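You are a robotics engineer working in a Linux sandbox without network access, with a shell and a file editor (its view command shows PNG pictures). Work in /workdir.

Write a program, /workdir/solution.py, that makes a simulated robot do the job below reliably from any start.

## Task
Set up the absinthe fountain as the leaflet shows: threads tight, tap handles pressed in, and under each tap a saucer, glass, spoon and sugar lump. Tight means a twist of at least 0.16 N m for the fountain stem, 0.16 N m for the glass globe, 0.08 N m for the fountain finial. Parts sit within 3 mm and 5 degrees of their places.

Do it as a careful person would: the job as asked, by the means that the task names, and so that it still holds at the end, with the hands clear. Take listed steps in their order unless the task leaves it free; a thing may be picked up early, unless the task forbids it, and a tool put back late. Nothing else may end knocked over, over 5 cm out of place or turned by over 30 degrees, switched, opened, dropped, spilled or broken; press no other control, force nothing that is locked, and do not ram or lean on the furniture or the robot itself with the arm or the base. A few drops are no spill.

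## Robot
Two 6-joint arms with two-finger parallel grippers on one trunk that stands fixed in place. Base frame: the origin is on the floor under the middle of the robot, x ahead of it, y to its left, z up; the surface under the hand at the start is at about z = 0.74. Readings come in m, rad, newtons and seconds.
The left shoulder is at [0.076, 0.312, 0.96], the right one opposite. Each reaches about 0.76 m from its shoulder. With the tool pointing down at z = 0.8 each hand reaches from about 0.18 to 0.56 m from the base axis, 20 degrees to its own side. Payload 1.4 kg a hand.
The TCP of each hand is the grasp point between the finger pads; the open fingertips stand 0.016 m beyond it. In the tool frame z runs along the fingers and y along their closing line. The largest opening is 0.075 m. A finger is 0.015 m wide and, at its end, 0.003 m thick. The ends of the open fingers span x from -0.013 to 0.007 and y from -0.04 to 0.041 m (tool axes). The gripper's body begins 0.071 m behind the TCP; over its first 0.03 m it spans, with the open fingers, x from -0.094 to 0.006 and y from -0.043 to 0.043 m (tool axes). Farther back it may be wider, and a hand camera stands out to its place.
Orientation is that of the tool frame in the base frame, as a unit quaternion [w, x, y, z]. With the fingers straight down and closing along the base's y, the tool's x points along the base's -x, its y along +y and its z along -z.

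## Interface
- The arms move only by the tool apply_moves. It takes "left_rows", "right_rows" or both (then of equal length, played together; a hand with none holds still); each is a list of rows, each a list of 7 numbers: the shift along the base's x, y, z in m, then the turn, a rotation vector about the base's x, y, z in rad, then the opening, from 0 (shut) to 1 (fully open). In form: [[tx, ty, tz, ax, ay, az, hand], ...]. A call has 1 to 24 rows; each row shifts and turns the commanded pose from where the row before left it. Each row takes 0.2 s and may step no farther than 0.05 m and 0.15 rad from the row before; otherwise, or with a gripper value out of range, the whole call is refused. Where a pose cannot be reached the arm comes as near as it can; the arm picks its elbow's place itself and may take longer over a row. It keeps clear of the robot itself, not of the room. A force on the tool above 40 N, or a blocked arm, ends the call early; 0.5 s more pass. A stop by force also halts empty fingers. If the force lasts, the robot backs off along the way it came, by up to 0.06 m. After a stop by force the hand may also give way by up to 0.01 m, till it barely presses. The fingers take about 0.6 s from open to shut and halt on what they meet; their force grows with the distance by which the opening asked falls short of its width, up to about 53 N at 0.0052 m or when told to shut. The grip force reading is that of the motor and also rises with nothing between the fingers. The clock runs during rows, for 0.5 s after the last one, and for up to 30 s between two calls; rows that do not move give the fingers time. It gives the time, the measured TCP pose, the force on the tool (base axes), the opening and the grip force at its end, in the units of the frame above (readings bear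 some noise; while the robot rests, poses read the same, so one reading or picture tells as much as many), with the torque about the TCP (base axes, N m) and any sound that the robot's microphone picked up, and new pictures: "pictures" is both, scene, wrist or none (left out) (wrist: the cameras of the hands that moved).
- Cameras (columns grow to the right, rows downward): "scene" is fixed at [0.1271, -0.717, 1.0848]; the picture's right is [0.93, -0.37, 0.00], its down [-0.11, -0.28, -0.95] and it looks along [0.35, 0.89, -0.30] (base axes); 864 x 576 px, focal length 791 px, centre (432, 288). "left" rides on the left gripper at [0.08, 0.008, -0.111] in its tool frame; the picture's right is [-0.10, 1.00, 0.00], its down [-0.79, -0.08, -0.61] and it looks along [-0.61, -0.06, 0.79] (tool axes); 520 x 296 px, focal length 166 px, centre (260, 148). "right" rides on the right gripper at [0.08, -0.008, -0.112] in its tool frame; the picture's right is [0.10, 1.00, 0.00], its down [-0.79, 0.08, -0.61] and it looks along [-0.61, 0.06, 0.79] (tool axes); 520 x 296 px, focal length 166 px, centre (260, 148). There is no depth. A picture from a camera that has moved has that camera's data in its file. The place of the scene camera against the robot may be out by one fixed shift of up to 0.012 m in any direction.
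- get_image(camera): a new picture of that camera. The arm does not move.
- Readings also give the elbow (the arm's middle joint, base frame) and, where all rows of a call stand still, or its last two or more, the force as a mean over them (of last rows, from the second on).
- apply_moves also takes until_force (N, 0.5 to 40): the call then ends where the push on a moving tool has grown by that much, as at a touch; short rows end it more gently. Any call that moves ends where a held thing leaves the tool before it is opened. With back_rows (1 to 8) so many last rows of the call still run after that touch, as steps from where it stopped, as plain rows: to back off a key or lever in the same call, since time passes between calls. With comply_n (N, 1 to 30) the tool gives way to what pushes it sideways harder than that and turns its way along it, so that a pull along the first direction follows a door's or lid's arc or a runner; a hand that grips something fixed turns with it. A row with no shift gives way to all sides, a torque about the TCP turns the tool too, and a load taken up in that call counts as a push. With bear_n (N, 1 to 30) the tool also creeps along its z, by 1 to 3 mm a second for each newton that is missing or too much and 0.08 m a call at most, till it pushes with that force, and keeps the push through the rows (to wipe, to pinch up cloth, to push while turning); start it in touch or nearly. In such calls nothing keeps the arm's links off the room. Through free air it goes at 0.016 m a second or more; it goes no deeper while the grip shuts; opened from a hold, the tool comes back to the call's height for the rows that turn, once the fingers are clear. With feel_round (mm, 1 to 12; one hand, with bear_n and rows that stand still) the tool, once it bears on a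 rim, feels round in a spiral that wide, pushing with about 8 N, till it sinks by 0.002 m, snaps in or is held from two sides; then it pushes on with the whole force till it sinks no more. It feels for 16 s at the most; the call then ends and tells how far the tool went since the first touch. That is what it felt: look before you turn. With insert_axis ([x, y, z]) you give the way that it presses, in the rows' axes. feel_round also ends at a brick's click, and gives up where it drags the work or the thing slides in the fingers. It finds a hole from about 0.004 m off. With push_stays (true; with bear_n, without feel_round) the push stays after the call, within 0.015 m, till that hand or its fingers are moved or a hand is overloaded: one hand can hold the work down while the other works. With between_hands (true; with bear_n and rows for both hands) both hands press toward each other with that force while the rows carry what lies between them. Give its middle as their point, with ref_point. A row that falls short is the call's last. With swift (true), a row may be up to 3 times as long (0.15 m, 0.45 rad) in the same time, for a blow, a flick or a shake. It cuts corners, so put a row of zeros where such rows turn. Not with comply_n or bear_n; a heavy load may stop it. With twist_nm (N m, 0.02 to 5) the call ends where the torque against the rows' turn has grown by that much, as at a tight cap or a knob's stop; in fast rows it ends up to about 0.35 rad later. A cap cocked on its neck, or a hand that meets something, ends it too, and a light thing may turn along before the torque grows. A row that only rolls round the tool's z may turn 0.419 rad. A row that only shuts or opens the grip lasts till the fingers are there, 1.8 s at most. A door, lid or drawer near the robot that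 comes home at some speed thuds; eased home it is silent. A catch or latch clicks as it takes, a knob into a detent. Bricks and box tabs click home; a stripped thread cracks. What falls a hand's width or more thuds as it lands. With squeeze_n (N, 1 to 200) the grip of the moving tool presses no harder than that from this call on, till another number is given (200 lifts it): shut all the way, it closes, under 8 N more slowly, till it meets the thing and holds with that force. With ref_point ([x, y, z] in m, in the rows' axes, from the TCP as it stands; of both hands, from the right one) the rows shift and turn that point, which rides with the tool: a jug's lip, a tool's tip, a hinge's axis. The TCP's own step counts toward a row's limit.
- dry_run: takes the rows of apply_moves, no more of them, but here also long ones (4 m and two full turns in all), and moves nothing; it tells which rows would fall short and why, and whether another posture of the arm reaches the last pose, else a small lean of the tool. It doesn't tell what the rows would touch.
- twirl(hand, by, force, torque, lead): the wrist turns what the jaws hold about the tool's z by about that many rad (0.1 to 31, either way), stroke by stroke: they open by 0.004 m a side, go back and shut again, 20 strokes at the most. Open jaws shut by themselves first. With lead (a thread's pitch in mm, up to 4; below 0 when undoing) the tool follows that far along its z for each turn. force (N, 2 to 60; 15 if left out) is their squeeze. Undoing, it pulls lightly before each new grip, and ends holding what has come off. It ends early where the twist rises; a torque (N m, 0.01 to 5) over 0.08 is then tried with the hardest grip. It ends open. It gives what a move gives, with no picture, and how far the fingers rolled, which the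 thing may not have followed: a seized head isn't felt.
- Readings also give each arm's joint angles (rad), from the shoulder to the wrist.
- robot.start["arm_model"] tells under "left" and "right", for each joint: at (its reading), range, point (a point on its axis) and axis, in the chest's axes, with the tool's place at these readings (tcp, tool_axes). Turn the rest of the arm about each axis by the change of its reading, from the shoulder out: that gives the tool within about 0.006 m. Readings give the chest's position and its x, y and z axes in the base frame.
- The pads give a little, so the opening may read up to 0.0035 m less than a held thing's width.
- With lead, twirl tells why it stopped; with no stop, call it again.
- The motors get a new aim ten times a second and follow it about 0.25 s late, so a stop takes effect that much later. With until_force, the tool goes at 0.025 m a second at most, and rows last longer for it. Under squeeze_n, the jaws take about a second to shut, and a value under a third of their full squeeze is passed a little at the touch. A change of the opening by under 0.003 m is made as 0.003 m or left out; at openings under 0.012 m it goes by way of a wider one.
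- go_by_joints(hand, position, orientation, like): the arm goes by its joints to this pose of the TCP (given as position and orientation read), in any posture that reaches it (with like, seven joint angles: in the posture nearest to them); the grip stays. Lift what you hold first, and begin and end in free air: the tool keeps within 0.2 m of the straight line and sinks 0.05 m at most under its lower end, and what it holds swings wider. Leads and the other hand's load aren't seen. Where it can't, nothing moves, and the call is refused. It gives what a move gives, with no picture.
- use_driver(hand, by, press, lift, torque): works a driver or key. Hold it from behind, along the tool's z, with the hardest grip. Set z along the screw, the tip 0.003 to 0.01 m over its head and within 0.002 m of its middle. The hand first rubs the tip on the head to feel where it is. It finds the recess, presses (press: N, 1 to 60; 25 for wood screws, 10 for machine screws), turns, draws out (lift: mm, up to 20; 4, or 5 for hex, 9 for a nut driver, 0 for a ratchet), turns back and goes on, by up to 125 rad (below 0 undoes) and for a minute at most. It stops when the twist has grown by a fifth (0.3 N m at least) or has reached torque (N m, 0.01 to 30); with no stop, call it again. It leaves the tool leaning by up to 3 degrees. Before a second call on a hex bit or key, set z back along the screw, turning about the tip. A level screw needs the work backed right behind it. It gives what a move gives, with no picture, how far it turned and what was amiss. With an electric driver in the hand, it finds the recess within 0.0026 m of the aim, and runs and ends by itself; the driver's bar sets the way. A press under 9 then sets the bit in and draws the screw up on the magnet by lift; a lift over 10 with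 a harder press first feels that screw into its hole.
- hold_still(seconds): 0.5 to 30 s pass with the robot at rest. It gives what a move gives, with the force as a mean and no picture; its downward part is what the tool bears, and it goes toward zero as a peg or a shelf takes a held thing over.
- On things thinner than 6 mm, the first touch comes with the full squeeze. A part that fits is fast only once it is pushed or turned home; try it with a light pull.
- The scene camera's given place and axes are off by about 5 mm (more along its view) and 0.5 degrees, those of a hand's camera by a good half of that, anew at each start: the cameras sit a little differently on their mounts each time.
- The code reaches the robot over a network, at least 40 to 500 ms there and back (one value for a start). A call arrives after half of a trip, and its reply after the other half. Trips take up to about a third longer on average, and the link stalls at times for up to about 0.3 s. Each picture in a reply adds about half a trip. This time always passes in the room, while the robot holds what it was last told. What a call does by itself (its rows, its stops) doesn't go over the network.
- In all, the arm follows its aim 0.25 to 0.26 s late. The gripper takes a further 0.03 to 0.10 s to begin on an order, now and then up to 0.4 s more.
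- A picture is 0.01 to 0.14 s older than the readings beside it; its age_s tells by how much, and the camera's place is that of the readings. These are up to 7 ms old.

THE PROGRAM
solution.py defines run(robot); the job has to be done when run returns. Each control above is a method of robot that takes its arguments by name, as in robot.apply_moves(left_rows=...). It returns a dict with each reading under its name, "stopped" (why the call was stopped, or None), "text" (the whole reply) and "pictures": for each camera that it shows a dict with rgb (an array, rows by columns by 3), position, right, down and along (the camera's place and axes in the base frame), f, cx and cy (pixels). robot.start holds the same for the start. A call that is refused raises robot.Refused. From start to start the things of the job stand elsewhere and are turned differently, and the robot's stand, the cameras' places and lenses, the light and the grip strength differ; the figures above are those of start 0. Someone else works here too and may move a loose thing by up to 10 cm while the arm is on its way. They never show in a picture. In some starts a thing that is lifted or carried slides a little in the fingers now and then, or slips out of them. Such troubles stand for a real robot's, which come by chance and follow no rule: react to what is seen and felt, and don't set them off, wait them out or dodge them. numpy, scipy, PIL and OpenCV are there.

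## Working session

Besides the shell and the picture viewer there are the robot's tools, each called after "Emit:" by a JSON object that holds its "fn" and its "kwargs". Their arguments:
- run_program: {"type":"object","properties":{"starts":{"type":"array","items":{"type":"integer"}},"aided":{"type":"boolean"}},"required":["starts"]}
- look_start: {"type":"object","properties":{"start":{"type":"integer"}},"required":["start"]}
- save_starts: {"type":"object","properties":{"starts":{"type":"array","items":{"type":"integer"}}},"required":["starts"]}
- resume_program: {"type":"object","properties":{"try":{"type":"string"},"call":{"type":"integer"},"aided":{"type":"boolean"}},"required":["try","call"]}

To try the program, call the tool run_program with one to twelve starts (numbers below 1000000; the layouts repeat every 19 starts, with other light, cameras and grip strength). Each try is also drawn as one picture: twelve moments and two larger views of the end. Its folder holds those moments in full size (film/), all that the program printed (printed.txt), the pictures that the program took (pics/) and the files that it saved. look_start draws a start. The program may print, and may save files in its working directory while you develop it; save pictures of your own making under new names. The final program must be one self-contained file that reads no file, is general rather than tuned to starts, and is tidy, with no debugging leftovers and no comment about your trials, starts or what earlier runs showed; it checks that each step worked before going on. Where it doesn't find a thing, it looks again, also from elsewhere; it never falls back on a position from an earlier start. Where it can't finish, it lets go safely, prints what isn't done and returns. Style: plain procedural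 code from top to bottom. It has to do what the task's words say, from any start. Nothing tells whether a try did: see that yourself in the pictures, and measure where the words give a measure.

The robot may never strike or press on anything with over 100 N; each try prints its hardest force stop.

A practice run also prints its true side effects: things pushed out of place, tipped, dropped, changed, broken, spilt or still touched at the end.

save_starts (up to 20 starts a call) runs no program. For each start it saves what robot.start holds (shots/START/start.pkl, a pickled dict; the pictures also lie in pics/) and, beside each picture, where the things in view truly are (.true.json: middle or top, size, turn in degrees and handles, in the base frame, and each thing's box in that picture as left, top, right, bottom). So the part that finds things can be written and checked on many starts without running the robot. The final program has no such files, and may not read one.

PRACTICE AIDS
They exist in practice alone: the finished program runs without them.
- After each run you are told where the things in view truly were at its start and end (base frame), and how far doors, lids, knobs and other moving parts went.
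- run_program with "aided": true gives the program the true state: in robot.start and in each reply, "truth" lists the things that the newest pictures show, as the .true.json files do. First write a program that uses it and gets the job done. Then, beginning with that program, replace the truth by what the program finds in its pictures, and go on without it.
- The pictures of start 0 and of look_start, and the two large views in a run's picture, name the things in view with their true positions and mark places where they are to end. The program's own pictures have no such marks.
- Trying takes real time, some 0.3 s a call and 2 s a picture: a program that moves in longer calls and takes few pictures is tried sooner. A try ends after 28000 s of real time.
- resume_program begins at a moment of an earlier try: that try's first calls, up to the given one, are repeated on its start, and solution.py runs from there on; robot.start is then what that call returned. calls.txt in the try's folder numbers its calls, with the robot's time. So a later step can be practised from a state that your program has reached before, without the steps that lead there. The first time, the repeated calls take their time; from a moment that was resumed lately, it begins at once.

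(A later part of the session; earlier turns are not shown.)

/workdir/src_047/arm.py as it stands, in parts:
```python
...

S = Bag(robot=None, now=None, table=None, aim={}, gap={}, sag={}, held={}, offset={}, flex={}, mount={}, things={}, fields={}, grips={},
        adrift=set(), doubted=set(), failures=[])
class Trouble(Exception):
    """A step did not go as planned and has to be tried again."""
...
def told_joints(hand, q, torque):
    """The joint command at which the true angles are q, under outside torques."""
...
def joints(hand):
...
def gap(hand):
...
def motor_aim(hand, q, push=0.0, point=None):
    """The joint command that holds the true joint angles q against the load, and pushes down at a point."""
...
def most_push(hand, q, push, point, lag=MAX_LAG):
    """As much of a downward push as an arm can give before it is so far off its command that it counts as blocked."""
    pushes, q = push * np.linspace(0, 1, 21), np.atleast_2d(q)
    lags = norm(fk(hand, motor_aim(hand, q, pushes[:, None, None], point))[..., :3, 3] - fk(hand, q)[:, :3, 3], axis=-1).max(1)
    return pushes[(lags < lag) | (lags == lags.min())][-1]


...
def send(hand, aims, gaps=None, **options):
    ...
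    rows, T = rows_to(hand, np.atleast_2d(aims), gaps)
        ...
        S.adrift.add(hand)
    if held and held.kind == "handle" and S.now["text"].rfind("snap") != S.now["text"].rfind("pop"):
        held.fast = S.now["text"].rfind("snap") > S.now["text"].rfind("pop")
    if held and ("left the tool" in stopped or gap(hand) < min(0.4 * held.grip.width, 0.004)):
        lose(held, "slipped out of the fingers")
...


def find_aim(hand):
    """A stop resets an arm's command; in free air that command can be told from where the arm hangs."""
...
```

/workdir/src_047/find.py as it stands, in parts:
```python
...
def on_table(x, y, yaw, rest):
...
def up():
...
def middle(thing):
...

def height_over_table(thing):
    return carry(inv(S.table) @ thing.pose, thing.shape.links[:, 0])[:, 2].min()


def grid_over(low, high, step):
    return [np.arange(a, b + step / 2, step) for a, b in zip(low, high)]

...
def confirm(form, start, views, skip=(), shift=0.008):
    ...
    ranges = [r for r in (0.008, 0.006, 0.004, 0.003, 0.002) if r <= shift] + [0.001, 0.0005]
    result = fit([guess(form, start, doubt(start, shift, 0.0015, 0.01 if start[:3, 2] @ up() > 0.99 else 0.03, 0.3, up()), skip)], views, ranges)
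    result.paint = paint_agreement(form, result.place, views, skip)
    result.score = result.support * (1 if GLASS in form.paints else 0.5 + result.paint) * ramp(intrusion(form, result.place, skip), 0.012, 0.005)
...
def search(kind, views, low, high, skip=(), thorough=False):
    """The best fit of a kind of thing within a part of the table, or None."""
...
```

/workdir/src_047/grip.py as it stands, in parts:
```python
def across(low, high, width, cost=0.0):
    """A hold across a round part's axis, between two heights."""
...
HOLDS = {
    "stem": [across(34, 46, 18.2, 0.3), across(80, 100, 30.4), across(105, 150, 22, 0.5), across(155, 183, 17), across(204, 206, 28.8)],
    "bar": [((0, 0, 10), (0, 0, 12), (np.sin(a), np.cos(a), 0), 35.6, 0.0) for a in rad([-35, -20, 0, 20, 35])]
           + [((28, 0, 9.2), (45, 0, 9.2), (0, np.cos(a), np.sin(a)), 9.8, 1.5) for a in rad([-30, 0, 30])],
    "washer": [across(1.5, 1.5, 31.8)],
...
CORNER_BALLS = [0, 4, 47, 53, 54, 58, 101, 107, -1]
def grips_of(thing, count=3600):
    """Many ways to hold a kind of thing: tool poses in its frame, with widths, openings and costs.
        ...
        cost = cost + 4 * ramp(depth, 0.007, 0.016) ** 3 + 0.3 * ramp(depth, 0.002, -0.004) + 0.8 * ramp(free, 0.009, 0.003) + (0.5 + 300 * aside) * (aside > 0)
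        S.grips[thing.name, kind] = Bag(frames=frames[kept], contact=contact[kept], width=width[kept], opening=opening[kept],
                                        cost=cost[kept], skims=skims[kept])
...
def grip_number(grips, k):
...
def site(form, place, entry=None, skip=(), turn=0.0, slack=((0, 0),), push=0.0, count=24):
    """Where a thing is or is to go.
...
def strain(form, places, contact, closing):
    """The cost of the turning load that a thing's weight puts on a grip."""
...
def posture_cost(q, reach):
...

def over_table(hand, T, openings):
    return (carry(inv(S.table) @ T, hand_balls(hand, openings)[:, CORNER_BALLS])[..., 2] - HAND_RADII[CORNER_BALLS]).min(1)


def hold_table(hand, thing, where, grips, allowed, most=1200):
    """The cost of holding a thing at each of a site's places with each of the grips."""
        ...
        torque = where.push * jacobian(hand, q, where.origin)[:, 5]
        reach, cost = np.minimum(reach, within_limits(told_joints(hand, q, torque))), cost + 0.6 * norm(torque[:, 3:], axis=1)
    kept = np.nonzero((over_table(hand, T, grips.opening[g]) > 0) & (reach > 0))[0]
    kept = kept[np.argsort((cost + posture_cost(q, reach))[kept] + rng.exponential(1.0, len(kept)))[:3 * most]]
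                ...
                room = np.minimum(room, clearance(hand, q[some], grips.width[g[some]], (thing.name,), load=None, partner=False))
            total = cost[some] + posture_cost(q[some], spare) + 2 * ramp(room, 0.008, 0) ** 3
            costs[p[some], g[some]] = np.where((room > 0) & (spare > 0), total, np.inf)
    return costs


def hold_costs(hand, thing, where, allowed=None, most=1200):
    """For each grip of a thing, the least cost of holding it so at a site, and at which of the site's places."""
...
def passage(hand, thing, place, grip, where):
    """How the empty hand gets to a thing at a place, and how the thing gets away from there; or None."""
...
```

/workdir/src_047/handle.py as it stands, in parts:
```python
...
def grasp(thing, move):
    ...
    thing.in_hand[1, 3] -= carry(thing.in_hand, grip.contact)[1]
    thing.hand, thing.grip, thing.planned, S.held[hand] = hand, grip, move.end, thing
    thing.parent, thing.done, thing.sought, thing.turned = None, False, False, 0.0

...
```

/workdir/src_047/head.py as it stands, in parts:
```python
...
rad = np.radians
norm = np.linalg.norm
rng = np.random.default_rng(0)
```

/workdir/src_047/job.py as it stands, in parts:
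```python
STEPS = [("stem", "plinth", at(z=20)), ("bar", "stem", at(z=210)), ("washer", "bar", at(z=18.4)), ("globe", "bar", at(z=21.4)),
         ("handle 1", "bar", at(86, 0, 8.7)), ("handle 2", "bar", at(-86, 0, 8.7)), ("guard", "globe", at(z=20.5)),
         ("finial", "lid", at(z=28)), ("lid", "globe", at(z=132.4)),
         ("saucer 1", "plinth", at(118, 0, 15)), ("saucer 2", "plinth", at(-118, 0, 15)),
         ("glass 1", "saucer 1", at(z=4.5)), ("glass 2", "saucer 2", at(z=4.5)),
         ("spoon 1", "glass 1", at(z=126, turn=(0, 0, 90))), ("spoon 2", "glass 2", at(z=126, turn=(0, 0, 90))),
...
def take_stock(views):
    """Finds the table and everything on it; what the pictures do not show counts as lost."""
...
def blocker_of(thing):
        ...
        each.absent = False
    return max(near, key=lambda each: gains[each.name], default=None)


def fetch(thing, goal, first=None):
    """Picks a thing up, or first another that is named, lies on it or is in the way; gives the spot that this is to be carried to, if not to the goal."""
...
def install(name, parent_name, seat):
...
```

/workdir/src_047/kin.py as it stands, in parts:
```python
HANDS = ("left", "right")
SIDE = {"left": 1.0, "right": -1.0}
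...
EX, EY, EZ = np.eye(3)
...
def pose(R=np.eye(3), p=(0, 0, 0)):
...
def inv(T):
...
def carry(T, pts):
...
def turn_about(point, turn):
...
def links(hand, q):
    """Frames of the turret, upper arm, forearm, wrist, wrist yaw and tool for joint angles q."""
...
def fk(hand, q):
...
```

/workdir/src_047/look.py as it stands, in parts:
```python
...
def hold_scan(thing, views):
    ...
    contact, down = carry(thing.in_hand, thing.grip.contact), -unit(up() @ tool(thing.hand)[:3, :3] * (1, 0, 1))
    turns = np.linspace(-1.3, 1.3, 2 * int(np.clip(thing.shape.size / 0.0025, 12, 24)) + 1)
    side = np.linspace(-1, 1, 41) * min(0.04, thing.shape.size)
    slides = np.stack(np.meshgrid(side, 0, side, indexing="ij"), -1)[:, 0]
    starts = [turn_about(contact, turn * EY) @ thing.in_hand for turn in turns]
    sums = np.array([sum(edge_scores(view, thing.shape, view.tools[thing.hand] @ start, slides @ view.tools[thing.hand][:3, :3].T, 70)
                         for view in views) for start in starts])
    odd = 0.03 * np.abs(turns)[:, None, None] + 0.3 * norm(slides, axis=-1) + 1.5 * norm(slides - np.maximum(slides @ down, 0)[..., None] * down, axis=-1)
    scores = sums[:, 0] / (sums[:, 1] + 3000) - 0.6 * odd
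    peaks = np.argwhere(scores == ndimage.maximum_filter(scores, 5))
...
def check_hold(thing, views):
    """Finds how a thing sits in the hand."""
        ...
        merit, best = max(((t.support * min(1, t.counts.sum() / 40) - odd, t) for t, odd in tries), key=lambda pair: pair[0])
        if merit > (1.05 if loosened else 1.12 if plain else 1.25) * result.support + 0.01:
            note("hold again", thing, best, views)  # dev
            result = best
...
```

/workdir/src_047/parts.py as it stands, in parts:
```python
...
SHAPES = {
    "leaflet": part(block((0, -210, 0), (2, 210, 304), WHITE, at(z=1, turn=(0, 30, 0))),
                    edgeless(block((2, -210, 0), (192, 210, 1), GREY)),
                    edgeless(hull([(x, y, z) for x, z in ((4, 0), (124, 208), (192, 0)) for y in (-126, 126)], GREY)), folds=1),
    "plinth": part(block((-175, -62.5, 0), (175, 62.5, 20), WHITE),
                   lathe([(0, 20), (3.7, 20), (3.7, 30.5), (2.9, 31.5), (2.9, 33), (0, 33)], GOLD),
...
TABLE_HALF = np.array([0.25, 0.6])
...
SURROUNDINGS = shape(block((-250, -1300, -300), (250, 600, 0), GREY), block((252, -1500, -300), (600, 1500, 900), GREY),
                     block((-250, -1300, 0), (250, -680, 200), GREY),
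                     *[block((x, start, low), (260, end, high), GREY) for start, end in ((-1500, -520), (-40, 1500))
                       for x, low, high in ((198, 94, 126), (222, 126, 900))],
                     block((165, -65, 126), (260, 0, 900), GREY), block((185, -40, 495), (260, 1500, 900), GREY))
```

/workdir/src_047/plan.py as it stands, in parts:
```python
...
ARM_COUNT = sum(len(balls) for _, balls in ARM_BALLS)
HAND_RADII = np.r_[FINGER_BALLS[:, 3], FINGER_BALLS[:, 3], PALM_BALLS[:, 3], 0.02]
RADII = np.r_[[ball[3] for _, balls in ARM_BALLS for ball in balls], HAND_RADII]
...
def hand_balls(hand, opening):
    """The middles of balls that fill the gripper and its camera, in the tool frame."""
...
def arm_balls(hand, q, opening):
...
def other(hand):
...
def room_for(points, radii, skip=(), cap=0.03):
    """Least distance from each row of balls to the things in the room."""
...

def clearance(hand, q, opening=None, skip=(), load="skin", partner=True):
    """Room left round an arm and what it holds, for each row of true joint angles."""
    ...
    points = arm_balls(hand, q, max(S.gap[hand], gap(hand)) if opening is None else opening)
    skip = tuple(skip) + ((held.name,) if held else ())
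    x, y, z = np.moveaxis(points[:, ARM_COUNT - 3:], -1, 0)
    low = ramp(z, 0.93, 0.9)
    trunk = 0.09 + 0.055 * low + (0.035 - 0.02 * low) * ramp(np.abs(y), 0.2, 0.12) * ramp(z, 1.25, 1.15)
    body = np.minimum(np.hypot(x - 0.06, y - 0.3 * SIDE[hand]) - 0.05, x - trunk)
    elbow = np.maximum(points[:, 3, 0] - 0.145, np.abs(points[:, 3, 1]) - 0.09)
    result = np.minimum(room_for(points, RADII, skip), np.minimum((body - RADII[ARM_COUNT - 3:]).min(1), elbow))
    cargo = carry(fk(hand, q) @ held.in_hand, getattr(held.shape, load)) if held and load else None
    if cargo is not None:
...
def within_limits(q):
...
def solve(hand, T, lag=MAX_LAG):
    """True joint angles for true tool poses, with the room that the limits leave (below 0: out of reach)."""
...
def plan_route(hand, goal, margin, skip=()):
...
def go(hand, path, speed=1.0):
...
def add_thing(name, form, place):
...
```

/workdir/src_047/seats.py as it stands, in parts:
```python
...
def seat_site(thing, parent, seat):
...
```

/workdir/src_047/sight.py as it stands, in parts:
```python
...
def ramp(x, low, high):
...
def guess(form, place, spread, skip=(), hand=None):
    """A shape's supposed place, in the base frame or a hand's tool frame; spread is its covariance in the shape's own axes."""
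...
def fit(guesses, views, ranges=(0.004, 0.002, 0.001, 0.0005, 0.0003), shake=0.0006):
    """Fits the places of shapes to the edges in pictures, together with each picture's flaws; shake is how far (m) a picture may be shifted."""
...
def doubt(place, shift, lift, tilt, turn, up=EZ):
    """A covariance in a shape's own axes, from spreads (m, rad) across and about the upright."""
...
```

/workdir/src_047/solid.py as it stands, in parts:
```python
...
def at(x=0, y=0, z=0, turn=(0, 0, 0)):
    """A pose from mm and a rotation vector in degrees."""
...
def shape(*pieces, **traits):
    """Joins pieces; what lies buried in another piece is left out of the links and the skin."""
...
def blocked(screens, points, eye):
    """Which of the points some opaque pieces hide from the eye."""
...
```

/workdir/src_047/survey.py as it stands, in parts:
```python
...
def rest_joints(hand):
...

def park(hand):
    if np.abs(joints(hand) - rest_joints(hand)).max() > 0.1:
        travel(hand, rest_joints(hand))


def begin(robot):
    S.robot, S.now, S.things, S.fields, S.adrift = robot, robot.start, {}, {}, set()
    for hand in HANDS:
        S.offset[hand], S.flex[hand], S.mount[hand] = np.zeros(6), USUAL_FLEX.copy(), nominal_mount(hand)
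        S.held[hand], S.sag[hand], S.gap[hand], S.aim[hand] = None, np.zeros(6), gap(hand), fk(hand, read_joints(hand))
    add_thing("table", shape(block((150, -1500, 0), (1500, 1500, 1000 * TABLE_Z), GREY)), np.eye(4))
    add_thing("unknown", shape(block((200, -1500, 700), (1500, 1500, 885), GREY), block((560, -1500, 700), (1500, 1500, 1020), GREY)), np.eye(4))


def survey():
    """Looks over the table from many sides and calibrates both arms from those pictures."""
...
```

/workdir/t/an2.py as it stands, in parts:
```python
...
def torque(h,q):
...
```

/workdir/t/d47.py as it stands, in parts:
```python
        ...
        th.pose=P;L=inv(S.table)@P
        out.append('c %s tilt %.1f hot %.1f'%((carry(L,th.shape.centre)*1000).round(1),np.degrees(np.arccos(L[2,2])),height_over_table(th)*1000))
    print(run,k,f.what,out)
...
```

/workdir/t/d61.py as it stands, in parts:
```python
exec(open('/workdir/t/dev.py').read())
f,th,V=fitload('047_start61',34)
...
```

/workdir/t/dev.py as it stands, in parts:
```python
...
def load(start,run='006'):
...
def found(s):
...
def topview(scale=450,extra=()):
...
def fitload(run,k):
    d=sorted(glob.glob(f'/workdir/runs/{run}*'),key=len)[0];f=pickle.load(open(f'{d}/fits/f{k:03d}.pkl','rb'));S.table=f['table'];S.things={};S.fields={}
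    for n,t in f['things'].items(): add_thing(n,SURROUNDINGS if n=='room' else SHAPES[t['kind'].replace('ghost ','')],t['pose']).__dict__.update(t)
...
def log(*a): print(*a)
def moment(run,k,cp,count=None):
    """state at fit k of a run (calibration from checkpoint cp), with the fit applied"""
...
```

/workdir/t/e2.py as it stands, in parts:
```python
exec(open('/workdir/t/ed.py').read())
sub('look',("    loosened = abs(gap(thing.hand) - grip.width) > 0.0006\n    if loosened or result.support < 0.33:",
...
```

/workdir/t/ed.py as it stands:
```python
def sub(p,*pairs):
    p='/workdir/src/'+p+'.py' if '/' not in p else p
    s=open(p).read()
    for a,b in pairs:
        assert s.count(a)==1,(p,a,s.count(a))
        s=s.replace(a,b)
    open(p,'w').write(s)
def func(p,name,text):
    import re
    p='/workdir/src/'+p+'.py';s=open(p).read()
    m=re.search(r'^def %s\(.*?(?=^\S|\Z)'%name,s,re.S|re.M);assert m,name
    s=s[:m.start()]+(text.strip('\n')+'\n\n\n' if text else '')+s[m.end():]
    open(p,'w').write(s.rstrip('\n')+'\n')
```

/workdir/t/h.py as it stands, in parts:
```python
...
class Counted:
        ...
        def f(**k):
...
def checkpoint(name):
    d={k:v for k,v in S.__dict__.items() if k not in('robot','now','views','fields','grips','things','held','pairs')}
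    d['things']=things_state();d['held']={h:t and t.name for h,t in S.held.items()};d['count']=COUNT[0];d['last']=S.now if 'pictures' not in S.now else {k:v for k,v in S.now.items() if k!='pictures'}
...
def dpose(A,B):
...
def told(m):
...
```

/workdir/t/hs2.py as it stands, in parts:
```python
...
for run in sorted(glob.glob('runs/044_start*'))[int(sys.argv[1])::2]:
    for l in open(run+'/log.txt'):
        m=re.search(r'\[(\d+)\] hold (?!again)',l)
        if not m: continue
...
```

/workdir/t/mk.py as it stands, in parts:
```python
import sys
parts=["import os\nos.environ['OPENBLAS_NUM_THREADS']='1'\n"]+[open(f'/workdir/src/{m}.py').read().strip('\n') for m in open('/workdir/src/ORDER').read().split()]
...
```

```bash
cd /workdir; cat > t/d61b.py <<'E'
exec(open('/workdir/t/dev.py').read())
import re
for d in sorted(glob.glob('/workdir/runs/04[0-7]_start*')):
    if not os.path.exists(d+'/log.txt'): continue
    L=open(d+'/log.txt').read().split('\n')
    for i,l in enumerate(L):
        if '===== bar' in l:
            sh=next((x for x in L[i:i+8] if 'shut' in x),None);ho=[x for x in L[i:i+12] if 'hold bar' in x]
            if sh and ho:
                k=int(re.search(r'\[(\d+)\]',ho[0]).group(1))
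                try: f=pickle.load(open(f'{d}/fits/f{k:03d}.pkl','rb'))
                except: continue
                F=inv(f['start']);y=F[:3,1]*np.sign(F[1,1])
                print(os.path.basename(d),'a %.0f'%np.degrees(np.arctan2(y[0],y[1])),'tz',F[:3,2].round(2),'camup %.1f'%F[2,0],re.search(r'gap [\d.]+',sh).group(0),[re.sub(r'.*hold bar ','',h) for h in ho[:1]])
E
python3 t/d61b.py
```

```text
040_start21 a -35 tz [ 0.44  0.31 -0.84] camup -0.5 gap 35.5 ['d[0.1 0.2 -0.5] r[-0.1 -0.4 -0.1] sup [50] [183]']
040_start23 a 35 tz [ 0.68 -0.48 -0.55] camup -0.8 gap 35.3 ['d[0.2 0.1 0.1] r[0.2 0. 0.1] sup [16] [204]']
040_start25 a -34 tz [-0.39 -0.27 -0.88] camup -0.5 gap 35.5 ['d[-0.3 0.2 0.1] r[-0.1 -0.1 0.1] sup [58] [190]']
040_start27 a 35 tz [-0.44  0.31 -0.85] camup -0.5 gap 35.3 ['d[-0.2 0.3 0.5] r[0. -0.2 -0. ] sup [54] [200]']
040_start29 a -35 tz [ 0.5   0.35 -0.79] camup -0.6 gap 35.5 ['d[0.4 0.1 -0.3] r[-0. -0.1 -0.2] sup [41] [208]']
040_start30 a 35 tz [ 0.53 -0.36 -0.76] camup -0.6 gap 35.5 ['d[0.1 -0.2 -0.3] r[-0.2 -0.2 -0.1] sup [44] [209]']
040_start31 a -35 tz [ 0.43  0.29 -0.86] camup -0.5 gap 35.5 ['d[-0.3 0.  0.3] r[-0.1 -0.5 -0. ] sup [56] [194]']
042_start33 a 20 tz [ 0.8  -0.29 -0.52] camup -0.9 gap 35.2 ['d[0.5 -0. -0.7] r[0.2 -0.3 0.2] sup [39] [206]']
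042_start34 a -35 tz [ 0.49  0.35 -0.8 ] camup -0.6 gap 35.5 ['d[-0.1 0.2 -0.4] r[-0.2 -0.3 -0.1] sup [57] [194]']
042_start35 a -20 tz [-0.67 -0.24 -0.7 ] camup -0.7 gap 35.0 ['d[-0.2 -0.  0.3] r[0. 0.1 0.1] sup [40] [183]']
042_start36 a -35 tz [-0.39 -0.27 -0.88] camup -0.5 gap 35.4 ['d[-0.2 0.1 -0.3] r[-0.1 0.  0. ] sup [53] [181]']
042_start37 a -35 tz [-0.3  -0.22 -0.93] camup -0.4 gap 35.3 ['d[0.4 -0.2 -0.6] r[-0.4 0.1 -0.3] sup [61] [180]']
042_start48 a -35 tz [ 0.49  0.35 -0.79] camup -0.6 gap 35.5 ['d[0. -0.3 0.6] r[-0.2 -0.3 -0.1] sup [59] [196]']
042_start49 a -35 tz [ 0.58  0.4  -0.71] camup -0.7 gap 35.4 ['d[-0.3 0.2 -0.7] r[0.2 -0.5 0.1] sup [44] [204]']
043_start28 a 35 tz [-0.56  0.38 -0.74] camup -0.7 gap 35.3 ['d[0.3 -0.  0.6] r[0.  0. -0.1] sup [49] [208]']
043_start38 a -36 tz [ 0.37  0.26 -0.89] camup -0.5 gap 35.4 ['d[0.2 0.3 -0.1] r[-0.1 -0.2 -0. ] sup [58] [193]']
043_start39 a -35 tz [-0.64 -0.45 -0.62] camup -0.8 gap 35.4 ['d[0.3 -0.5 -0.5] r[-0.9 -0.9 -1. ] sup [40] [203]']
043_start40 a 20 tz [ 0.4  -0.14 -0.91] camup -0.4 gap 35.1 ['d[0.3 0.2 0.2] r[0.4 -0.2 0.3] sup [54] [186]']
043_start42 a 35 tz [ 0.59 -0.42 -0.69] camup -0.7 gap 35.5 ['d[0.4 -0.2 0.5] r[-0.2 0.5 -0.2] sup [43] [200]']
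043_start51 a -35 tz [ 0.32  0.23 -0.92] camup -0.4 gap 35.4 ['d[0.6 0.2 -0.5] r[-0.2 -0.1 -0. ] sup [59] [178]']
043_start52 a 0 tz [-0.81  0.01 -0.58] camup -0.8 gap 35.6 ['d[0.1 0.1 -0.8] r[0.2 0.3 -0.1] sup [46] [129]']
043_start53 a -35 tz [-0.53 -0.37 -0.77] camup -0.6 gap 35.6 ['d[0.1 0.1 -0.5] r[-0. -0.1 -0.1] sup [48] [192]']
043_start54 a -35 tz [-0.38 -0.26 -0.89] camup -0.5 gap 35.7 ['d[0.6 0.3 -0.4] r[0. 0. 0.1] sup [61] [195]']
043_start55 a -35 tz [ 0.43  0.3  -0.85] camup -0.5 gap 35.3 ['d[-0.4 0. -0.3] r[-0.2 -0.2 0.1] sup [59] [191]']
043_start68 a -35 tz [-0.42 -0.3  -0.86] camup -0.5 gap 35.3 ['d[0.3 0.1 -0.6] r[-0.2 -0.3 -0.1] sup [60] [193]']
043_start69 a -35 tz [-0.45 -0.31 -0.83] camup -0.6 gap 35.6 ['d[-0.3 0.1 0.1] r[0. -0.3 0.1] sup [53] [202]']
044_start38 a -35 tz [-0.47 -0.33 -0.82] camup -0.6 gap 35.4 ['d[0.  0.2 -0.1] r[-0. -0.1 0.1] sup [52] [195]']
044_start39 a -36 tz [-0.63 -0.45 -0.64] camup -0.8 gap 35.4 ['d[1.1 -0.3 0.2] r[-0.8 -0.2 -0.7] sup [38] [194]']
044_start41 a -35 tz [ 0.4   0.27 -0.88] camup -0.5 gap 35.5 ['d[-0.3 -0. -0.2] r[-0.1 -0.1 -0. ] sup [53] [186]']
044_start42 a 35 tz [-0.63  0.45 -0.63] camup -0.8 gap 35.5 ['d[0.3 0.7 1.2] r[0.6 -0.1 0.4] sup [27] [185]']
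044_start42 a 21 tz [ 0.84 -0.31 -0.44] camup -0.9 gap 35.2 ['d[-0.8 -0.6 -1.7] r[-1. -0.7 -0.3] sup [42] [198]']
044_start43 a -35 tz [-0.47 -0.32 -0.82] camup -0.6 gap 35.5 ['d[0.  0.1 -0.5] r[0. -0.1 -0.2] sup [49] [200]']
044_start44 a 35 tz [ 0.49 -0.34 -0.8 ] camup -0.6 gap 35.6 ['d[0.  0.2 -0. ] r[0.1 -0.1 0.2] sup [51] [210]']
044_start45 a 35 tz [-0.66  0.46 -0.59] camup -0.8 gap 35.5 ['d[-0.2 0.5 0.3] r[0.6 -0.4 0.6] sup [31] [206]']
044_start46 a 35 tz [-0.36  0.25 -0.9 ] camup -0.4 gap 35.3 ['d[-0.2 0.1 0.1] r[0.1 -0.1 0. ] sup [57] [194]']
044_start51 a -35 tz [ 0.27  0.19 -0.94] camup -0.3 gap 35.4 ['d[0.1 0.1 -0.1] r[-0.3 -0.2 -0. ] sup [59] [178]']
044_start52 a 20 tz [-0.7   0.25 -0.67] camup -0.7 gap 35.0 ['d[-0.1 -0.  0.2] r[-0.1 -0.3 -0. ] sup [39] [182]']
044_start68 a -35 tz [-0.52 -0.37 -0.77] camup -0.6 gap 35.3 ['d[-0.1 -0.1 -0.3] r[-0.1 -0.1 -0.1] sup [52] [204]']
047_start38 a -35 tz [ 0.66  0.46 -0.59] camup -0.8 gap 35.6 ['d[0.3 -0.8 -0.7] r[-1.1 -0.3 -1.2] sup [43] [216]']
047_start42 a 35 tz [ 0.61 -0.43 -0.67] camup -0.7 gap 35.6 ['d[0.1 0.2 0.5] r[0.2 0.4 0.1] sup [44] [195]']
047_start56 a -21 tz [ 0.29  0.1  -0.95] camup -0.3 gap 35.3 ['d[0.4 -0. -0.5] r[-0.3 0.3 -0.2] sup [55] [195]']
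047_start57 a -35 tz [-0.44 -0.32 -0.84] camup -0.5 gap 35.4 ['d[-0.2 0.2 -0.4] r[-0.1 -0.3 -0. ] sup [58] [203]']
047_start58 a -35 tz [ 0.66  0.47 -0.58] camup -0.8 gap 35.5 ['d[0.4 0.3 -0.3] r[-0. -0.1 -0.1] sup [46] [209]']
047_start59 a -35 tz [ 0.3   0.21 -0.93] camup -0.4 gap 35.4 ['d[1.  0.2 -0.7] r[-0. -0.2 -0.1] sup [59] [179]']
047_start60 a -35 tz [ 0.4   0.29 -0.87] camup -0.5 gap 35.6 ['d[0.  0.2 -0.2] r[-0.1 -0.3 -0. ] sup [57] [186]']
047_start61 a 35 tz [-0.71  0.5  -0.49] camup -0.9 gap 34.7 ['d[-0.3 -0.1 -0.5] r[0.1 -0.  0. ] sup [11] [204]']
047_start62 a 36 tz [ 0.73 -0.52 -0.44] camup -0.9 gap 35.6 ['d[-1.8 0.8 1.1] r[0.5 0.1 0.2] sup [27] [206]']
047_start63 a -35 tz [ 0.36  0.26 -0.9 ] camup -0.4 gap 35.5 ['d[0.3 0.6 -0.6] r[-0.1 -0.3 0.2] sup [58] [203]']
047_start64 a 35 tz [-0.54  0.37 -0.76] camup -0.7 gap 35.2 ['d[-0.1 -0.2 -0.2] r[-0.1 -0.4 -0.2] sup [49] [211]']
```

```bash
cd /workdir; cat > t/e1.py <<'E'
exec(open('/workdir/t/ed.py').read())
func('survey','park','''def park(hand):
    """Takes an arm to its place of rest, after the other one if that is in its way."""
    for each in (hand, other(hand), hand):
        if np.abs(joints(each) - rest_joints(each)).max() > 0.1 and (each == hand or not S.held[each]):
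            find_aim(each)
            path = plan_route(each, rest_joints(each), 0.02)
            if path is None:
                continue
            go(each, path)
        if each == hand:
            return
    raise Trouble(f"no clear way for the {hand} arm")
''')
func('find','height_over_table','''def height_over_table(thing):
    """How high the lowest of a thing is over the table, leaving out what hangs over its edge."""
    points = carry(inv(S.table) @ thing.pose, thing.shape.links[:, 0])
    return points[(np.abs(points[:, :2]) < TABLE_HALF - 0.005).all(1), 2].min(initial=points[:, 2].max())
''')
sub('arm',('''    if held and held.kind == "handle" and S.now["text"].rfind("snap") != S.now["text"].rfind("pop"):
        held.fast = S.now["text"].rfind("snap") > S.now["text"].rfind("pop")
''','''    if S.taken and S.taken.kind == "handle" and S.now["text"].rfind("snap") != S.now["text"].rfind("pop"):
        S.taken.fast = S.now["text"].rfind("snap") > S.now["text"].rfind("pop")
'''),('S = Bag(robot=None, now=None, table=None, aim={},','S = Bag(robot=None, now=None, table=None, taken=None, aim={},'),
('''    """As much of a downward push as an arm can give before it is so far off its command that it counts as blocked."""
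    pushes, q = push * np.linspace(0, 1, 21), np.atleast_2d(q)
    lags = norm(fk(hand, motor_aim(hand, q, pushes[:, None, None], point))[..., :3, 3] - fk(hand, q)[:, :3, 3], axis=-1).max(1)
    return pushes[(lags < lag) | (lags == lags.min())][-1]
''','''    """As much of a downward push as an arm can give before it counts as blocked, or its command would meet the trunk."""
    pushes, q = push * np.linspace(0, 1, 21), np.atleast_2d(q)
    aims = motor_aim(hand, q, pushes[:, None, None], point)
    lags = norm(fk(hand, aims)[..., :3, 3] - fk(hand, q)[:, :3, 3], axis=-1).max(1)
    room = trunk_room(hand, arm_balls(hand, aims[:, -1], gap(hand)))
    return pushes[((lags < lag) | (lags == lags.min())) & (room >= min(0.008, room[lags.argmin()]))][-1]
'''))
sub('plan',('''def clearance(hand, q, opening=None, skip=(), load="skin", partner=True):''','''def trunk_room(hand, points):
    """Least distance from each row of an arm's balls to the robot's trunk and its own shoulder."""
    x, y, z = np.moveaxis(points[:, ARM_COUNT - 3:], -1, 0)
    low = ramp(z, 0.93, 0.9)
    trunk = 0.09 + 0.055 * low + (0.035 - 0.02 * low) * ramp(np.abs(y), 0.2, 0.12) * ramp(z, 1.25, 1.15)
    body = np.minimum(np.hypot(x - 0.06, y - 0.3 * SIDE[hand]) - 0.05, x - trunk)
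    elbow = np.maximum(points[:, 3, 0] - 0.145, np.abs(points[:, 3, 1]) - 0.09)
    return np.minimum((body - RADII[ARM_COUNT - 3:]).min(1), elbow)


def clearance(hand, q, opening=None, skip=(), load="skin", partner=True):'''),
('''(held.name,) if held else ())
    x, y, z = np.moveaxis(points[:, ARM_COUNT - 3:], -1, 0)
    low = ramp(z, 0.93, 0.9)
    trunk = 0.09 + 0.055 * low + (0.035 - 0.02 * low) * ramp(np.abs(y), 0.2, 0.12) * ramp(z, 1.25, 1.15)
    body = np.minimum(np.hypot(x - 0.06, y - 0.3 * SIDE[hand]) - 0.05, x - trunk)
    elbow = np.maximum(points[:, 3, 0] - 0.145, np.abs(points[:, 3, 1]) - 0.09)
    result = np.minimum(room_for(points, RADII, skip), np.minimum((body - RADII[ARM_COUNT - 3:]).min(1), elbow))
''','''(held.name,) if held else ())
    result = np.minimum(room_for(points, RADII, skip), trunk_room(hand, points))
'''))
sub('grip',('''            total = cost[some] + posture_cost(q[some], spare) + 2 * ramp(room, 0.008, 0) ** 3
''','''            total = cost[some] + posture_cost(q[some], spare) + 2 * ramp(room, 0.008, 0) ** 3
            if where.push:
                total += 4 * ramp(trunk_room(hand, arm_balls(hand, told[some], 0.02)), 0.008, -0.025)
'''),('''        reach, cost = np.minimum(reach, within_limits(told_joints(hand, q, torque))), cost + 0.6 * norm(torque[:, 3:], axis=1)
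''','''        told = told_joints(hand, q, torque)
        reach, cost = np.minimum(reach, within_limits(told)), cost + 0.6 * norm(torque[:, 3:], axis=1)
'''),
('''9.8, 1.5) for a in rad([-30, 0, 30])],''','''9.8, 1.5) for a in rad([-55, -30, 0, 30, 55, 90])],'''),
('''        S.grips[thing.name, kind] = Bag(''','''        cost += 1.5 * (kind == "bar") * (width > 0.03) * ramp(R[:, 2, 2], -0.7, -0.45)
        S.grips[thing.name, kind] = Bag('''))
sub('handle',('''    thing.hand, thing.grip, thing.planned, S.held[hand] = hand, grip, move.end, thing
''','''    thing.hand, thing.grip, thing.planned, S.held[hand], S.taken = hand, grip, move.end, thing, thing
'''))
sub('look',('''    turns = np.linspace(-1.3, 1.3, 2 * int(np.clip(thing.shape.size / 0.0025, 12, 24)) + 1)
''','''    turns = np.linspace(-1, 1, 2 * int(np.clip(thing.shape.size / 0.0025, 12, 24)) + 1) * (0.75 if thing.kind == "sugar" else 1.3)
    axes = [EY] + [0.6 * thing.in_hand[:3, 2]] * (thing.kind == "bar")
'''),('''    starts = [turn_about(contact, turn * EY) @ thing.in_hand for turn in turns]
''','''    starts = [turn_about(contact, turn * axis) @ thing.in_hand for axis in axes for turn in turns]
'''),('''    odd = 0.03 * np.abs(turns)[:, None, None] + 0.3 * norm(slides, axis=-1) + 1.5 * norm(slides - np.maximum(slides @ down, 0)[..., None] * down, axis=-1)
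''','''    odd = 0.3 * norm(slides, axis=-1) + 1.5 * norm(slides - np.maximum(slides @ down, 0)[..., None] * down, axis=-1)
    odd = odd + 0.03 * np.abs(np.tile(turns, len(axes)))[:, None, None]
'''),('''        if merit > (1.05 if loosened else 1.12 if plain else 1.25) * result.support + 0.01:
''','''        if merit > (1.05 if loosened else 1.12 if plain else 1.25) * max(result.support, 0.33 * (result.counts.sum() < 25)) + 0.01:
'''))
sub('job',('''    return max(near, key=lambda each: gains[each.name], default=None)
''','''    return max((each for each in near if gains[each.name]), key=lambda each: gains[each.name], default=None)
'''))
sub('/workdir/t/h.py',("if k not in('robot','now','views','fields','grips','things','held','pairs')}","if k not in('robot','now','views','fields','grips','things','held','pairs','taken')}"))
E
python3 t/e1.py; grep -n "told" src/grip.py | head; cat > t/d61c.py <<'E'
exec(open('/workdir/t/dev.py').read())
for run,cp,ks in (('047_start61','stem',(34,35)),('047_start59','sugar2',(589,591,599,601)),('047_start62','stem',()),):
  for k in ks:
    f,th,V=moment(run,k,cp);th.in_hand=f.start;t0=time.process_time()
    note=lambda what,thing,r,views:print('   ',what,(r.each*100).astype(int),r.counts)
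    check_hold(th,V);print(run,k,dpose(f.start,th.in_hand),time.process_time()-t0)
E
python3 t/d61c.py
```

```text
119:        told = told_joints(hand, q, torque)
120:        reach, cost = np.minimum(reach, within_limits(told)), cost + 0.6 * norm(torque[:, 3:], axis=1)
131:                total += 4 * ramp(trunk_room(hand, arm_balls(hand, told[some], 0.02)), 0.008, -0.025)
295:        good = (np.minimum(reach, 0.05 + within_limits(told_joints(hand, q, torque))) > 0.08) & (np.abs(q - np.roll(q, 1, 0)).max(-1) < 0.45)
    hold [11] [204.]
    hold again [33] [187.]
047_start61 34 d[ 0.1 -0.2 -0.6] r[19.42 -0.12 11.24] 1.683072666
    hold [25  8] [117. 199.]
    hold again [56 37] [129. 184.]
047_start61 35 d[-0.6 -0.1  0.6] r[19.01  0.1  10.91] 2.8707314820000005
    hold [0 0] [0. 0.]
047_start59 589 d[0. 0. 0.] r[0. 0. 0.] 0.5430191019999997
    hold [ 0 12] [ 0. 28.]
    hold again [ 0 43] [ 0. 46.]
047_start59 591 d[20.   0.8  0.4] r[ 0.05 39.08 -0.11] 0.6104433930000006
    hold [18  0] [11.  0.]
047_start59 599 d[-0.  0. -0.] r[ 0.01 -0.05  0.  ] 0.5795083129999998
    hold [38 21] [33. 30.]
    hold again [71 63] [18. 29.]
047_start59 601 d[ 3.8  0.3 -6.3] r[-0.15 32.98  0.04] 0.6271083299999987
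```

```bash
cd /workdir; cat > t/g15.py <<'E'
exec(open('/workdir/t/dev.py').read())
class Picked(Exception): pass
def pick(thing,move): raise Picked(thing,move)
def get_clear(*a): pass
names=sys.argv[2].split(',')
for s in eval(sys.argv[1]):
    found(s);pl=S.things['plinth'];J={h:rest_joints(h) for h in HANDS};joints=lambda h:J[h]
    if pl.pose[1,0]>0: pl.pose=pl.pose@at(turn=(0,0,180))
    for n,p,seat in STEPS:
        t=S.things[n];par=S.things[p]
        if n in names:
          for ri,rest in enumerate(t.shape.rests):
            if ri<t.shape.usual and n not in('stem','washer','spoon 1','handle 1','finial') : continue
            rest=pose(p=-carry(rest,t.shape.links[:,0])[:,2].min()*EZ)@rest
            for _ in range(3000):
                c=carry(inv(S.table),pl.pose[:3,3]);x,y=rng.uniform(-.2,.1),c[1]+rng.uniform(-.35,.35);P=on_table(x,y,rng.uniform(-3.14,3.14),rest);pts=carry(P,t.shape.skin)
                if room_for(pts,0.,(n,'room'))>.004 and (np.abs(carry(inv(S.table),pts)[:,:2])<TABLE_HALF).all(): break
            keep={k:(u.pose.copy()) for k,u in S.things.items()}
            t.pose=P;t.onward=[];t.home=keep[n];t0=time.process_time();out=[];goal=seat_site(t,par,seat);S.failures=[]
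            for k in range(6):
                log=lambda *a:None;told=lambda m:''
                try: fetch(t,goal)
                except Picked as e: th,m=e.args
                except Trouble as e: out.append('NONE');t.lost=False;break
                pit=lambda w:np.degrees(np.arcsin(-(w.place@m.grip.frame)[2,2]))
                out.append('%s%s c%.1f z%.0f p%.0f/%.0f up%.1f'%(th.name+' ' if th is not t else '',m.hand[0],m.cost,m.grip.contact[2]*1000,pit(m.start),pit(m.end),m.end.place[2,2]))
                th.pose=m.end.place;th.onward=th.onward+m.onward
                if m.site is goal: break
            print('%2d %-9s tilt %3.0f %4.1fs %s'%(s,n,np.degrees(np.arccos(np.clip(rest[2,2],-1,1))),time.process_time()-t0,' => '.join(out)),flush=True)
            for k,u in S.things.items(): u.pose=keep[k]
        t.pose=par.pose@seat;t.parent=par
        if n=='finial': del S.things[n];par.kind='crowned lid';par.shape=SHAPES[par.kind]
E
(timeout 560 python3 t/g15.py "[4]" bar,washer,"handle 1",guard,finial,lid > t/o1.txt 2>&1 &  timeout 560 python3 t/g15.py "[7]" bar,globe,"saucer 1","glass 1","spoon 1" > t/o2.txt 2>&1; wait); cat t/o1.txt t/o2.txt
```

```text
 4 bar       tilt  43  1.3s l c4.3 z9 p78/36 up1.0
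 4 bar       tilt  90  0.2s l c3.4 z9 p88/1 up1.0
 4 bar       tilt 180 49.2s globe r c6.9 z3 p31/32 up0.4 => guard l c1.0 z108 p25/25 up1.0 => lid r c2.1 z33 p83/83 up1.0 => finial l c1.9 z17 p80/80 up-0.0 => NONE
 4 washer    tilt   0  5.2s l c6.7 z2 p63/64 up1.0
 4 washer    tilt   0  6.1s l c6.9 z2 p62/62 up1.0
 4 handle 1  tilt 105  4.1s r c3.6 z21 p54/54 up-0.3 => r c4.8 z27 p83/-8 up1.0
 4 handle 1  tilt   0  3.6s l c1.0 z27 p77/77 up1.0 => r c3.7 z29 p42/42 up1.0
 4 guard     tilt 100  8.1s l c1.9 z60 p41/41 up1.0 => l c2.6 z110 p32/33 up1.0
 4 finial    tilt  90  5.6s l c1.3 z18 p77/77 up0.0 => l c1.3 z17 p61/30 up1.0
 4 finial    tilt   0  1.3s r c0.6 z19 p61/61 up1.0
 4 lid       tilt 126 14.3s l c6.4 z44 p72/85 up-0.6 => l c1.1 z46 p77/-23 up1.0
 7 bar       tilt  43  1.5s l c5.8 z9 p76/35 up1.0
 7 bar       tilt  90  0.3s l c4.4 z9 p52/34 up1.0
 7 bar       tilt 180 17.3s glass 2 l c1.3 z85 p23/24 up1.0 => NONE
 7 globe     tilt  58  1.3s r c6.5 z138 p56/28 up1.0
 7 globe     tilt  75  0.6s r c3.6 z138 p25/23 up1.0
 7 globe     tilt  84  0.6s r c3.3 z138 p12/28 up1.0
 7 globe     tilt  93  0.5s r c3.4 z135 p21/-9 up1.0
 7 globe     tilt 101  7.7s r c6.3 z3 p55/58 up0.4 => l c2.8 z137 p7/16 up1.0
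 7 globe     tilt 112  6.1s r c4.3 z4 p10/52 up0.4 => l c2.6 z137 p7/16 up1.0
 7 globe     tilt 180  5.2s r c4.0 z3 p15/51 up0.4 => l c2.5 z138 p12/28 up1.0
 7 saucer 1  tilt 180  6.3s NONE
 7 glass 1   tilt  88  1.8s l c2.3 z86 p51/38 up1.0
 7 glass 1   tilt 180  6.9s r c1.6 z85 p51/38 up0.0 => r c1.6 z88 p64/18 up1.0
 7 spoon 1   tilt   0  4.0s r c7.6 z1 p82/81 up1.0 => r c8.0 z1 p52/52 up1.0
 7 spoon 1   tilt   0  1.4s l c8.5 z1 p53/53 up1.0
```

```bash
cd /workdir; cat > t/e2.py <<'E'
exec(open('/workdir/t/ed.py').read())
sub('find',('''def grid_over(''','''def height_doubt(form, place):
    """How unsure the height of a resting thing is; much more so if what it would rest on lies beyond the table's edge."""
    points = carry(inv(S.table) @ place, form.links[:, 0])
    return 0.006 if (np.abs(points[points[:, 2] < 0.002, :2]) > TABLE_HALF - 0.003).any() else 0.0013


def grid_over('''),
('''    result = fit([guess(form, start, doubt(start, shift, 0.0015, 0.01 if start[:3, 2] @ up() > 0.99 else 0.03, 0.3, up()), skip)], views, ranges)
''','''    tilt = 0.01 if start[:3, 2] @ up() > 0.99 else 0.03
    result = fit([guess(form, start, doubt(start, shift, height_doubt(form, start), tilt, 0.3, up()), skip)], views, ranges)
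'''))
E
python3 t/e2.py; ls runs/047_start47/ runs/043_start28 | head -60; cat > t/d47b.py <<'E'
exec(open('/workdir/t/dev.py').read())
found(9);th=S.things['stem'];print(carry(inv(S.table),middle(th)))
del S.things['room']
r=search('stem',S.views,-TABLE_HALF-.02,TABLE_HALF+.02,['stem']);L=inv(S.table)@r.place;print(r.score,carry(L,th.shape.centre),L[:3,3],np.degrees(np.arccos(L[2,2])))
th.pose=r.place;print(height_over_table(th));add_thing('room',SURROUNDINGS,S.table)
class Picked(Exception): pass
def pick(thing,move): raise Picked(thing,move)
def get_clear(*a): pass
pl=S.things['plinth'];J={h:rest_joints(h) for h in HANDS};joints=lambda h:J[h]
n,p,seat=STEPS[0];t=th;par=pl
for rep in range(5):
    S.grips={};t.pose=r.place;t.onward=[];t0=time.process_time();out=[];goal=seat_site(t,par,seat)
    keep={k:(u.pose.copy()) for k,u in S.things.items()}
    for k in range(6):
        log=lambda *a:None;told=lambda m:''
        try: fetch(t,goal)
        except Picked as e: th,m=e.args
        except Trouble as e: out.append('NONE');t.lost=False;break
        pit=lambda w:np.degrees(np.arcsin(-(w.place@m.grip.frame)[2,2]))
        T=m.start.place@m.grip.frame
        out.append('%s%s c%.1f z%.0f w%.0f/%.0f p%.0f/%.0f up%.1f ot%.1f dep%.0f'%(th.name+' ' if th is not t else '',m.hand[0],m.cost,m.grip.contact[2]*1000,m.grip.width*1000,m.grip.opening*1000,pit(m.start),pit(m.end),m.end.place[2,2],1000*over_table(m.hand,T[None],np.array([m.grip.opening]))[0],1000*carry(inv(m.grip.frame),m.grip.contact)[2]))
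        th.pose=m.end.place;th.onward=th.onward+m.onward
        if m.site is goal: break
    print('%4.1fs %s'%(time.process_time()-t0,' => '.join(out)),flush=True)
    for k,u in S.things.items(): u.pose=keep[k]
cv2.imwrite('/workdir/t/a.png',topview(800)[...,::-1])
E
python3 t/d47b.py
```

```text
runs/043_start28:
calls.pkl
calls.txt
cp_bar.pkl
cp_end.pkl
cp_finial.pkl
cp_finial_started.pkl
cp_glass1.pkl
cp_glass2.pkl
cp_globe.pkl
cp_globe_started.pkl
cp_guard.pkl
cp_handle1.pkl
cp_handle2.pkl
cp_lid.pkl
cp_saucer1.pkl
cp_saucer2.pkl
cp_spoon1.pkl
cp_spoon2.pkl
cp_stem.pkl
cp_stem_started.pkl
cp_stock.pkl
cp_sugar1.pkl
cp_sugar2.pkl
cp_washer.pkl
film
film.png
fits
log.txt
ov
pics
printed.txt
solution.py
views.pkl

runs/047_start47/:
calls.pkl
calls.txt
cp_end.pkl
film
film.png
fits
log.txt
ov
pics
printed.txt
solution.py
[0.115 0.533 0.016]
0.5201241301234976 [0.116 0.533 0.016] [0.054 0.636 0.017] 90.330641784553
0.0007489643361177772
 5.7s l c10.7 z36 w18/28 p31/31 up-0.0 ot1.1 dep15 => l c3.9 z81 w31/41 p52/23 up1.0 ot0.6 dep8
 8.9s l c12.0 z38 w18/28 p30/30 up-0.0 ot1.3 dep14 => l c1.2 z96 w31/45 p64/24 up1.0 ot5.8 dep8
 8.6s l c9.6 z43 w20/27 p31/31 up-0.0 ot0.4 dep12 => l c2.5 z99 w31/45 p62/19 up1.0 ot5.3 dep12
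 8.2s l c11.4 z41 w19/26 p31/30 up-0.0 ot2.3 dep14 => l c2.4 z96 w31/45 p63/26 up1.0 ot9.8 dep8
 4.5s l c9.0 z45 w19/29 p30/30 up-0.0 ot0.5 dep14 => l c1.4 z89 w31/53 p69/18 up1.0 ot5.6 dep8
```

View /workdir/t/a.png

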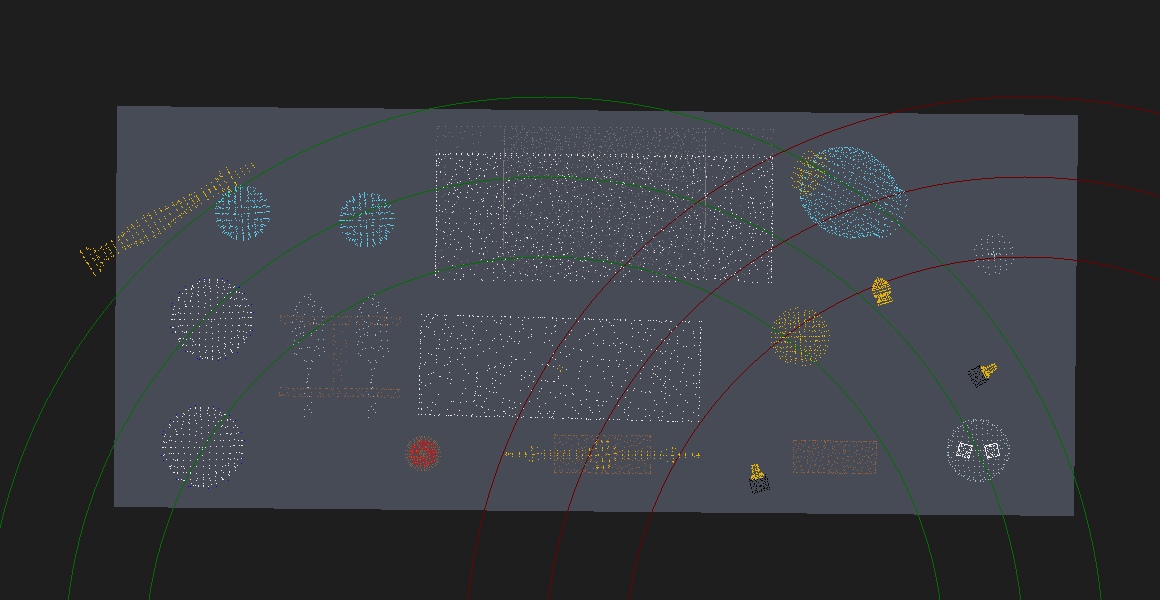

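```bash
cd /workdir; cat > t/e3.py <<'E'
exec(open('/workdir/t/ed.py').read())
func('grip','over_table','''def over_table(hand, T, openings):
    """A quick measure of how far the hand keeps off the table's top."""
    corners = carry(inv(S.table) @ T, hand_balls(hand, openings)[:, CORNER_BALLS])
    return (np.maximum(corners[..., 2], corners[..., 1] - TABLE_HALF[1]) - HAND_RADII[CORNER_BALLS]).min(1)
''')
sub('grip',('across(34, 46, 18.2, 0.3)','across(29, 50, 18.2, 0.3)'))
E
python3 t/e3.py; cat > t/d47c.py <<'E'
exec(open('/workdir/t/dev.py').read())
found(9);th=S.things['stem']
del S.things['room']
r=search('stem',S.views,-TABLE_HALF-.02,TABLE_HALF+.02,['stem']);th.pose=r.place;add_thing('room',SURROUNDINGS,S.table)
J={h:rest_joints(h) for h in HANDS};joints=lambda h:J[h]
S.grips={};g=grips_of(th,12000);here=site(th.shape,th.pose,count=36)
for gone in ([],['glass 1','glass 2'],['saucer 1','saucer 2'],['glass 1','glass 2','saucer 1','saucer 2']):
    for n in gone: S.things[n].absent=True
    c,P=hold_costs('left',th,here);print(gone,np.isfinite(c).sum())
    for k in np.argsort(c)[:7]:
        if np.isfinite(c[k]):
            T=P[k]@g.frames[k];q,re=solve('left',T)
            print('   c%.1f z%.0f w%.0f/%.0f p%.0f dep%.0f reach %.2f strain %.1f gc %.1f'%(c[k],g.contact[k,2]*1000,g.width[k]*1000,g.opening[k]*1000,np.degrees(np.arcsin(-T[2,2])),1000*carry(inv(g.frames[k]),g.contact[k])[2],re,strain(th.shape,P[k],g.contact[k],g.frames[k,:3,1]),g.cost[k]), passage('left',th,P[k],grip_number(g,k),here) is not None)
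    for n in gone: S.things[n].absent=False
E
python3 t/d47c.py
```

```text
[] 15
   c4.5 z137 w21/28 p40 dep12 reach 0.11 strain 1.0 gc 1.9 False
   c4.8 z35 w18/25 p31 dep10 reach 0.17 strain 1.7 gc 2.0 True
   c4.9 z43 w18/25 p30 dep15 reach 0.18 strain 1.2 gc 3.4 False
   c5.0 z36 w18/28 p31 dep12 reach 0.26 strain 1.7 gc 1.5 False
   c5.2 z34 w19/29 p31 dep13 reach 0.26 strain 1.8 gc 2.0 False
   c5.2 z38 w18/28 p31 dep12 reach 0.20 strain 1.6 gc 2.4 True
   c5.3 z35 w19/26 p30 dep13 reach 0.09 strain 1.8 gc 2.2 False
['glass 1', 'glass 2'] 138
   c4.2 z139 w21/28 p41 dep12 reach 0.24 strain 1.2 gc 1.9 True
   c4.3 z142 w20/27 p40 dep13 reach 0.14 strain 1.5 gc 2.4 True
   c4.4 z123 w25/32 p41 dep15 reach 0.26 strain 0.6 gc 3.6 True
   c4.5 z143 w19/26 p41 dep12 reach 0.27 strain 1.6 gc 1.9 True
   c4.5 z137 w21/28 p40 dep12 reach 0.11 strain 1.0 gc 1.9 True
   c4.5 z143 w19/26 p41 dep12 reach 0.27 strain 1.6 gc 1.9 True
   c4.6 z139 w19/26 p41 dep12 reach 0.28 strain 1.2 gc 3.0 True
['saucer 1', 'saucer 2'] 44
   c4.0 z33 w19/26 p20 dep13 reach 0.22 strain 1.1 gc 2.2 True
   c4.3 z33 w18/25 p20 dep12 reach 0.27 strain 1.1 gc 2.9 True
   c4.4 z32 w20/27 p20 dep14 reach 0.21 strain 1.1 gc 3.3 False
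   c4.4 z38 w18/25 p31 dep12 reach 0.30 strain 1.5 gc 1.7 False
   c4.4 z39 w18/25 p31 dep12 reach 0.30 strain 1.5 gc 1.7 False
   c4.5 z137 w21/28 p40 dep12 reach 0.11 strain 1.0 gc 1.9 False
   c4.5 z144 w20/27 p31 dep13 reach 0.13 strain 1.0 gc 2.4 True
['glass 1', 'glass 2', 'saucer 1', 'saucer 2'] 192
   c4.0 z33 w19/26 p20 dep13 reach 0.22 strain 1.1 gc 2.2 True
   c4.2 z139 w21/28 p41 dep12 reach 0.24 strain 1.2 gc 1.9 True
   c4.3 z33 w18/25 p20 dep12 reach 0.27 strain 1.1 gc 2.9 True
   c4.3 z142 w20/27 p40 dep13 reach 0.14 strain 1.5 gc 2.4 True
   c4.4 z32 w20/27 p20 dep14 reach 0.21 strain 1.1 gc 3.3 True
   c4.4 z38 w18/25 p31 dep12 reach 0.30 strain 1.5 gc 1.7 True
   c4.4 z39 w18/25 p31 dep12 reach 0.30 strain 1.5 gc 1.7 True
```

```bash
cd /workdir; cat t/x25.py; cat > t/x28.py <<'E'
def main(robot):
    begin(Counted(robot));take_stock(survey());checkpoint('stock')
    def tighten(thing): raise RuntimeError('started')
    globals()['tighten']=tighten
    install(*STEPS[0])
E
python3 t/mk.py h.py x28.py
```

```text
def main(robot):
    whole(Counted(robot))
    checkpoint('end')
```

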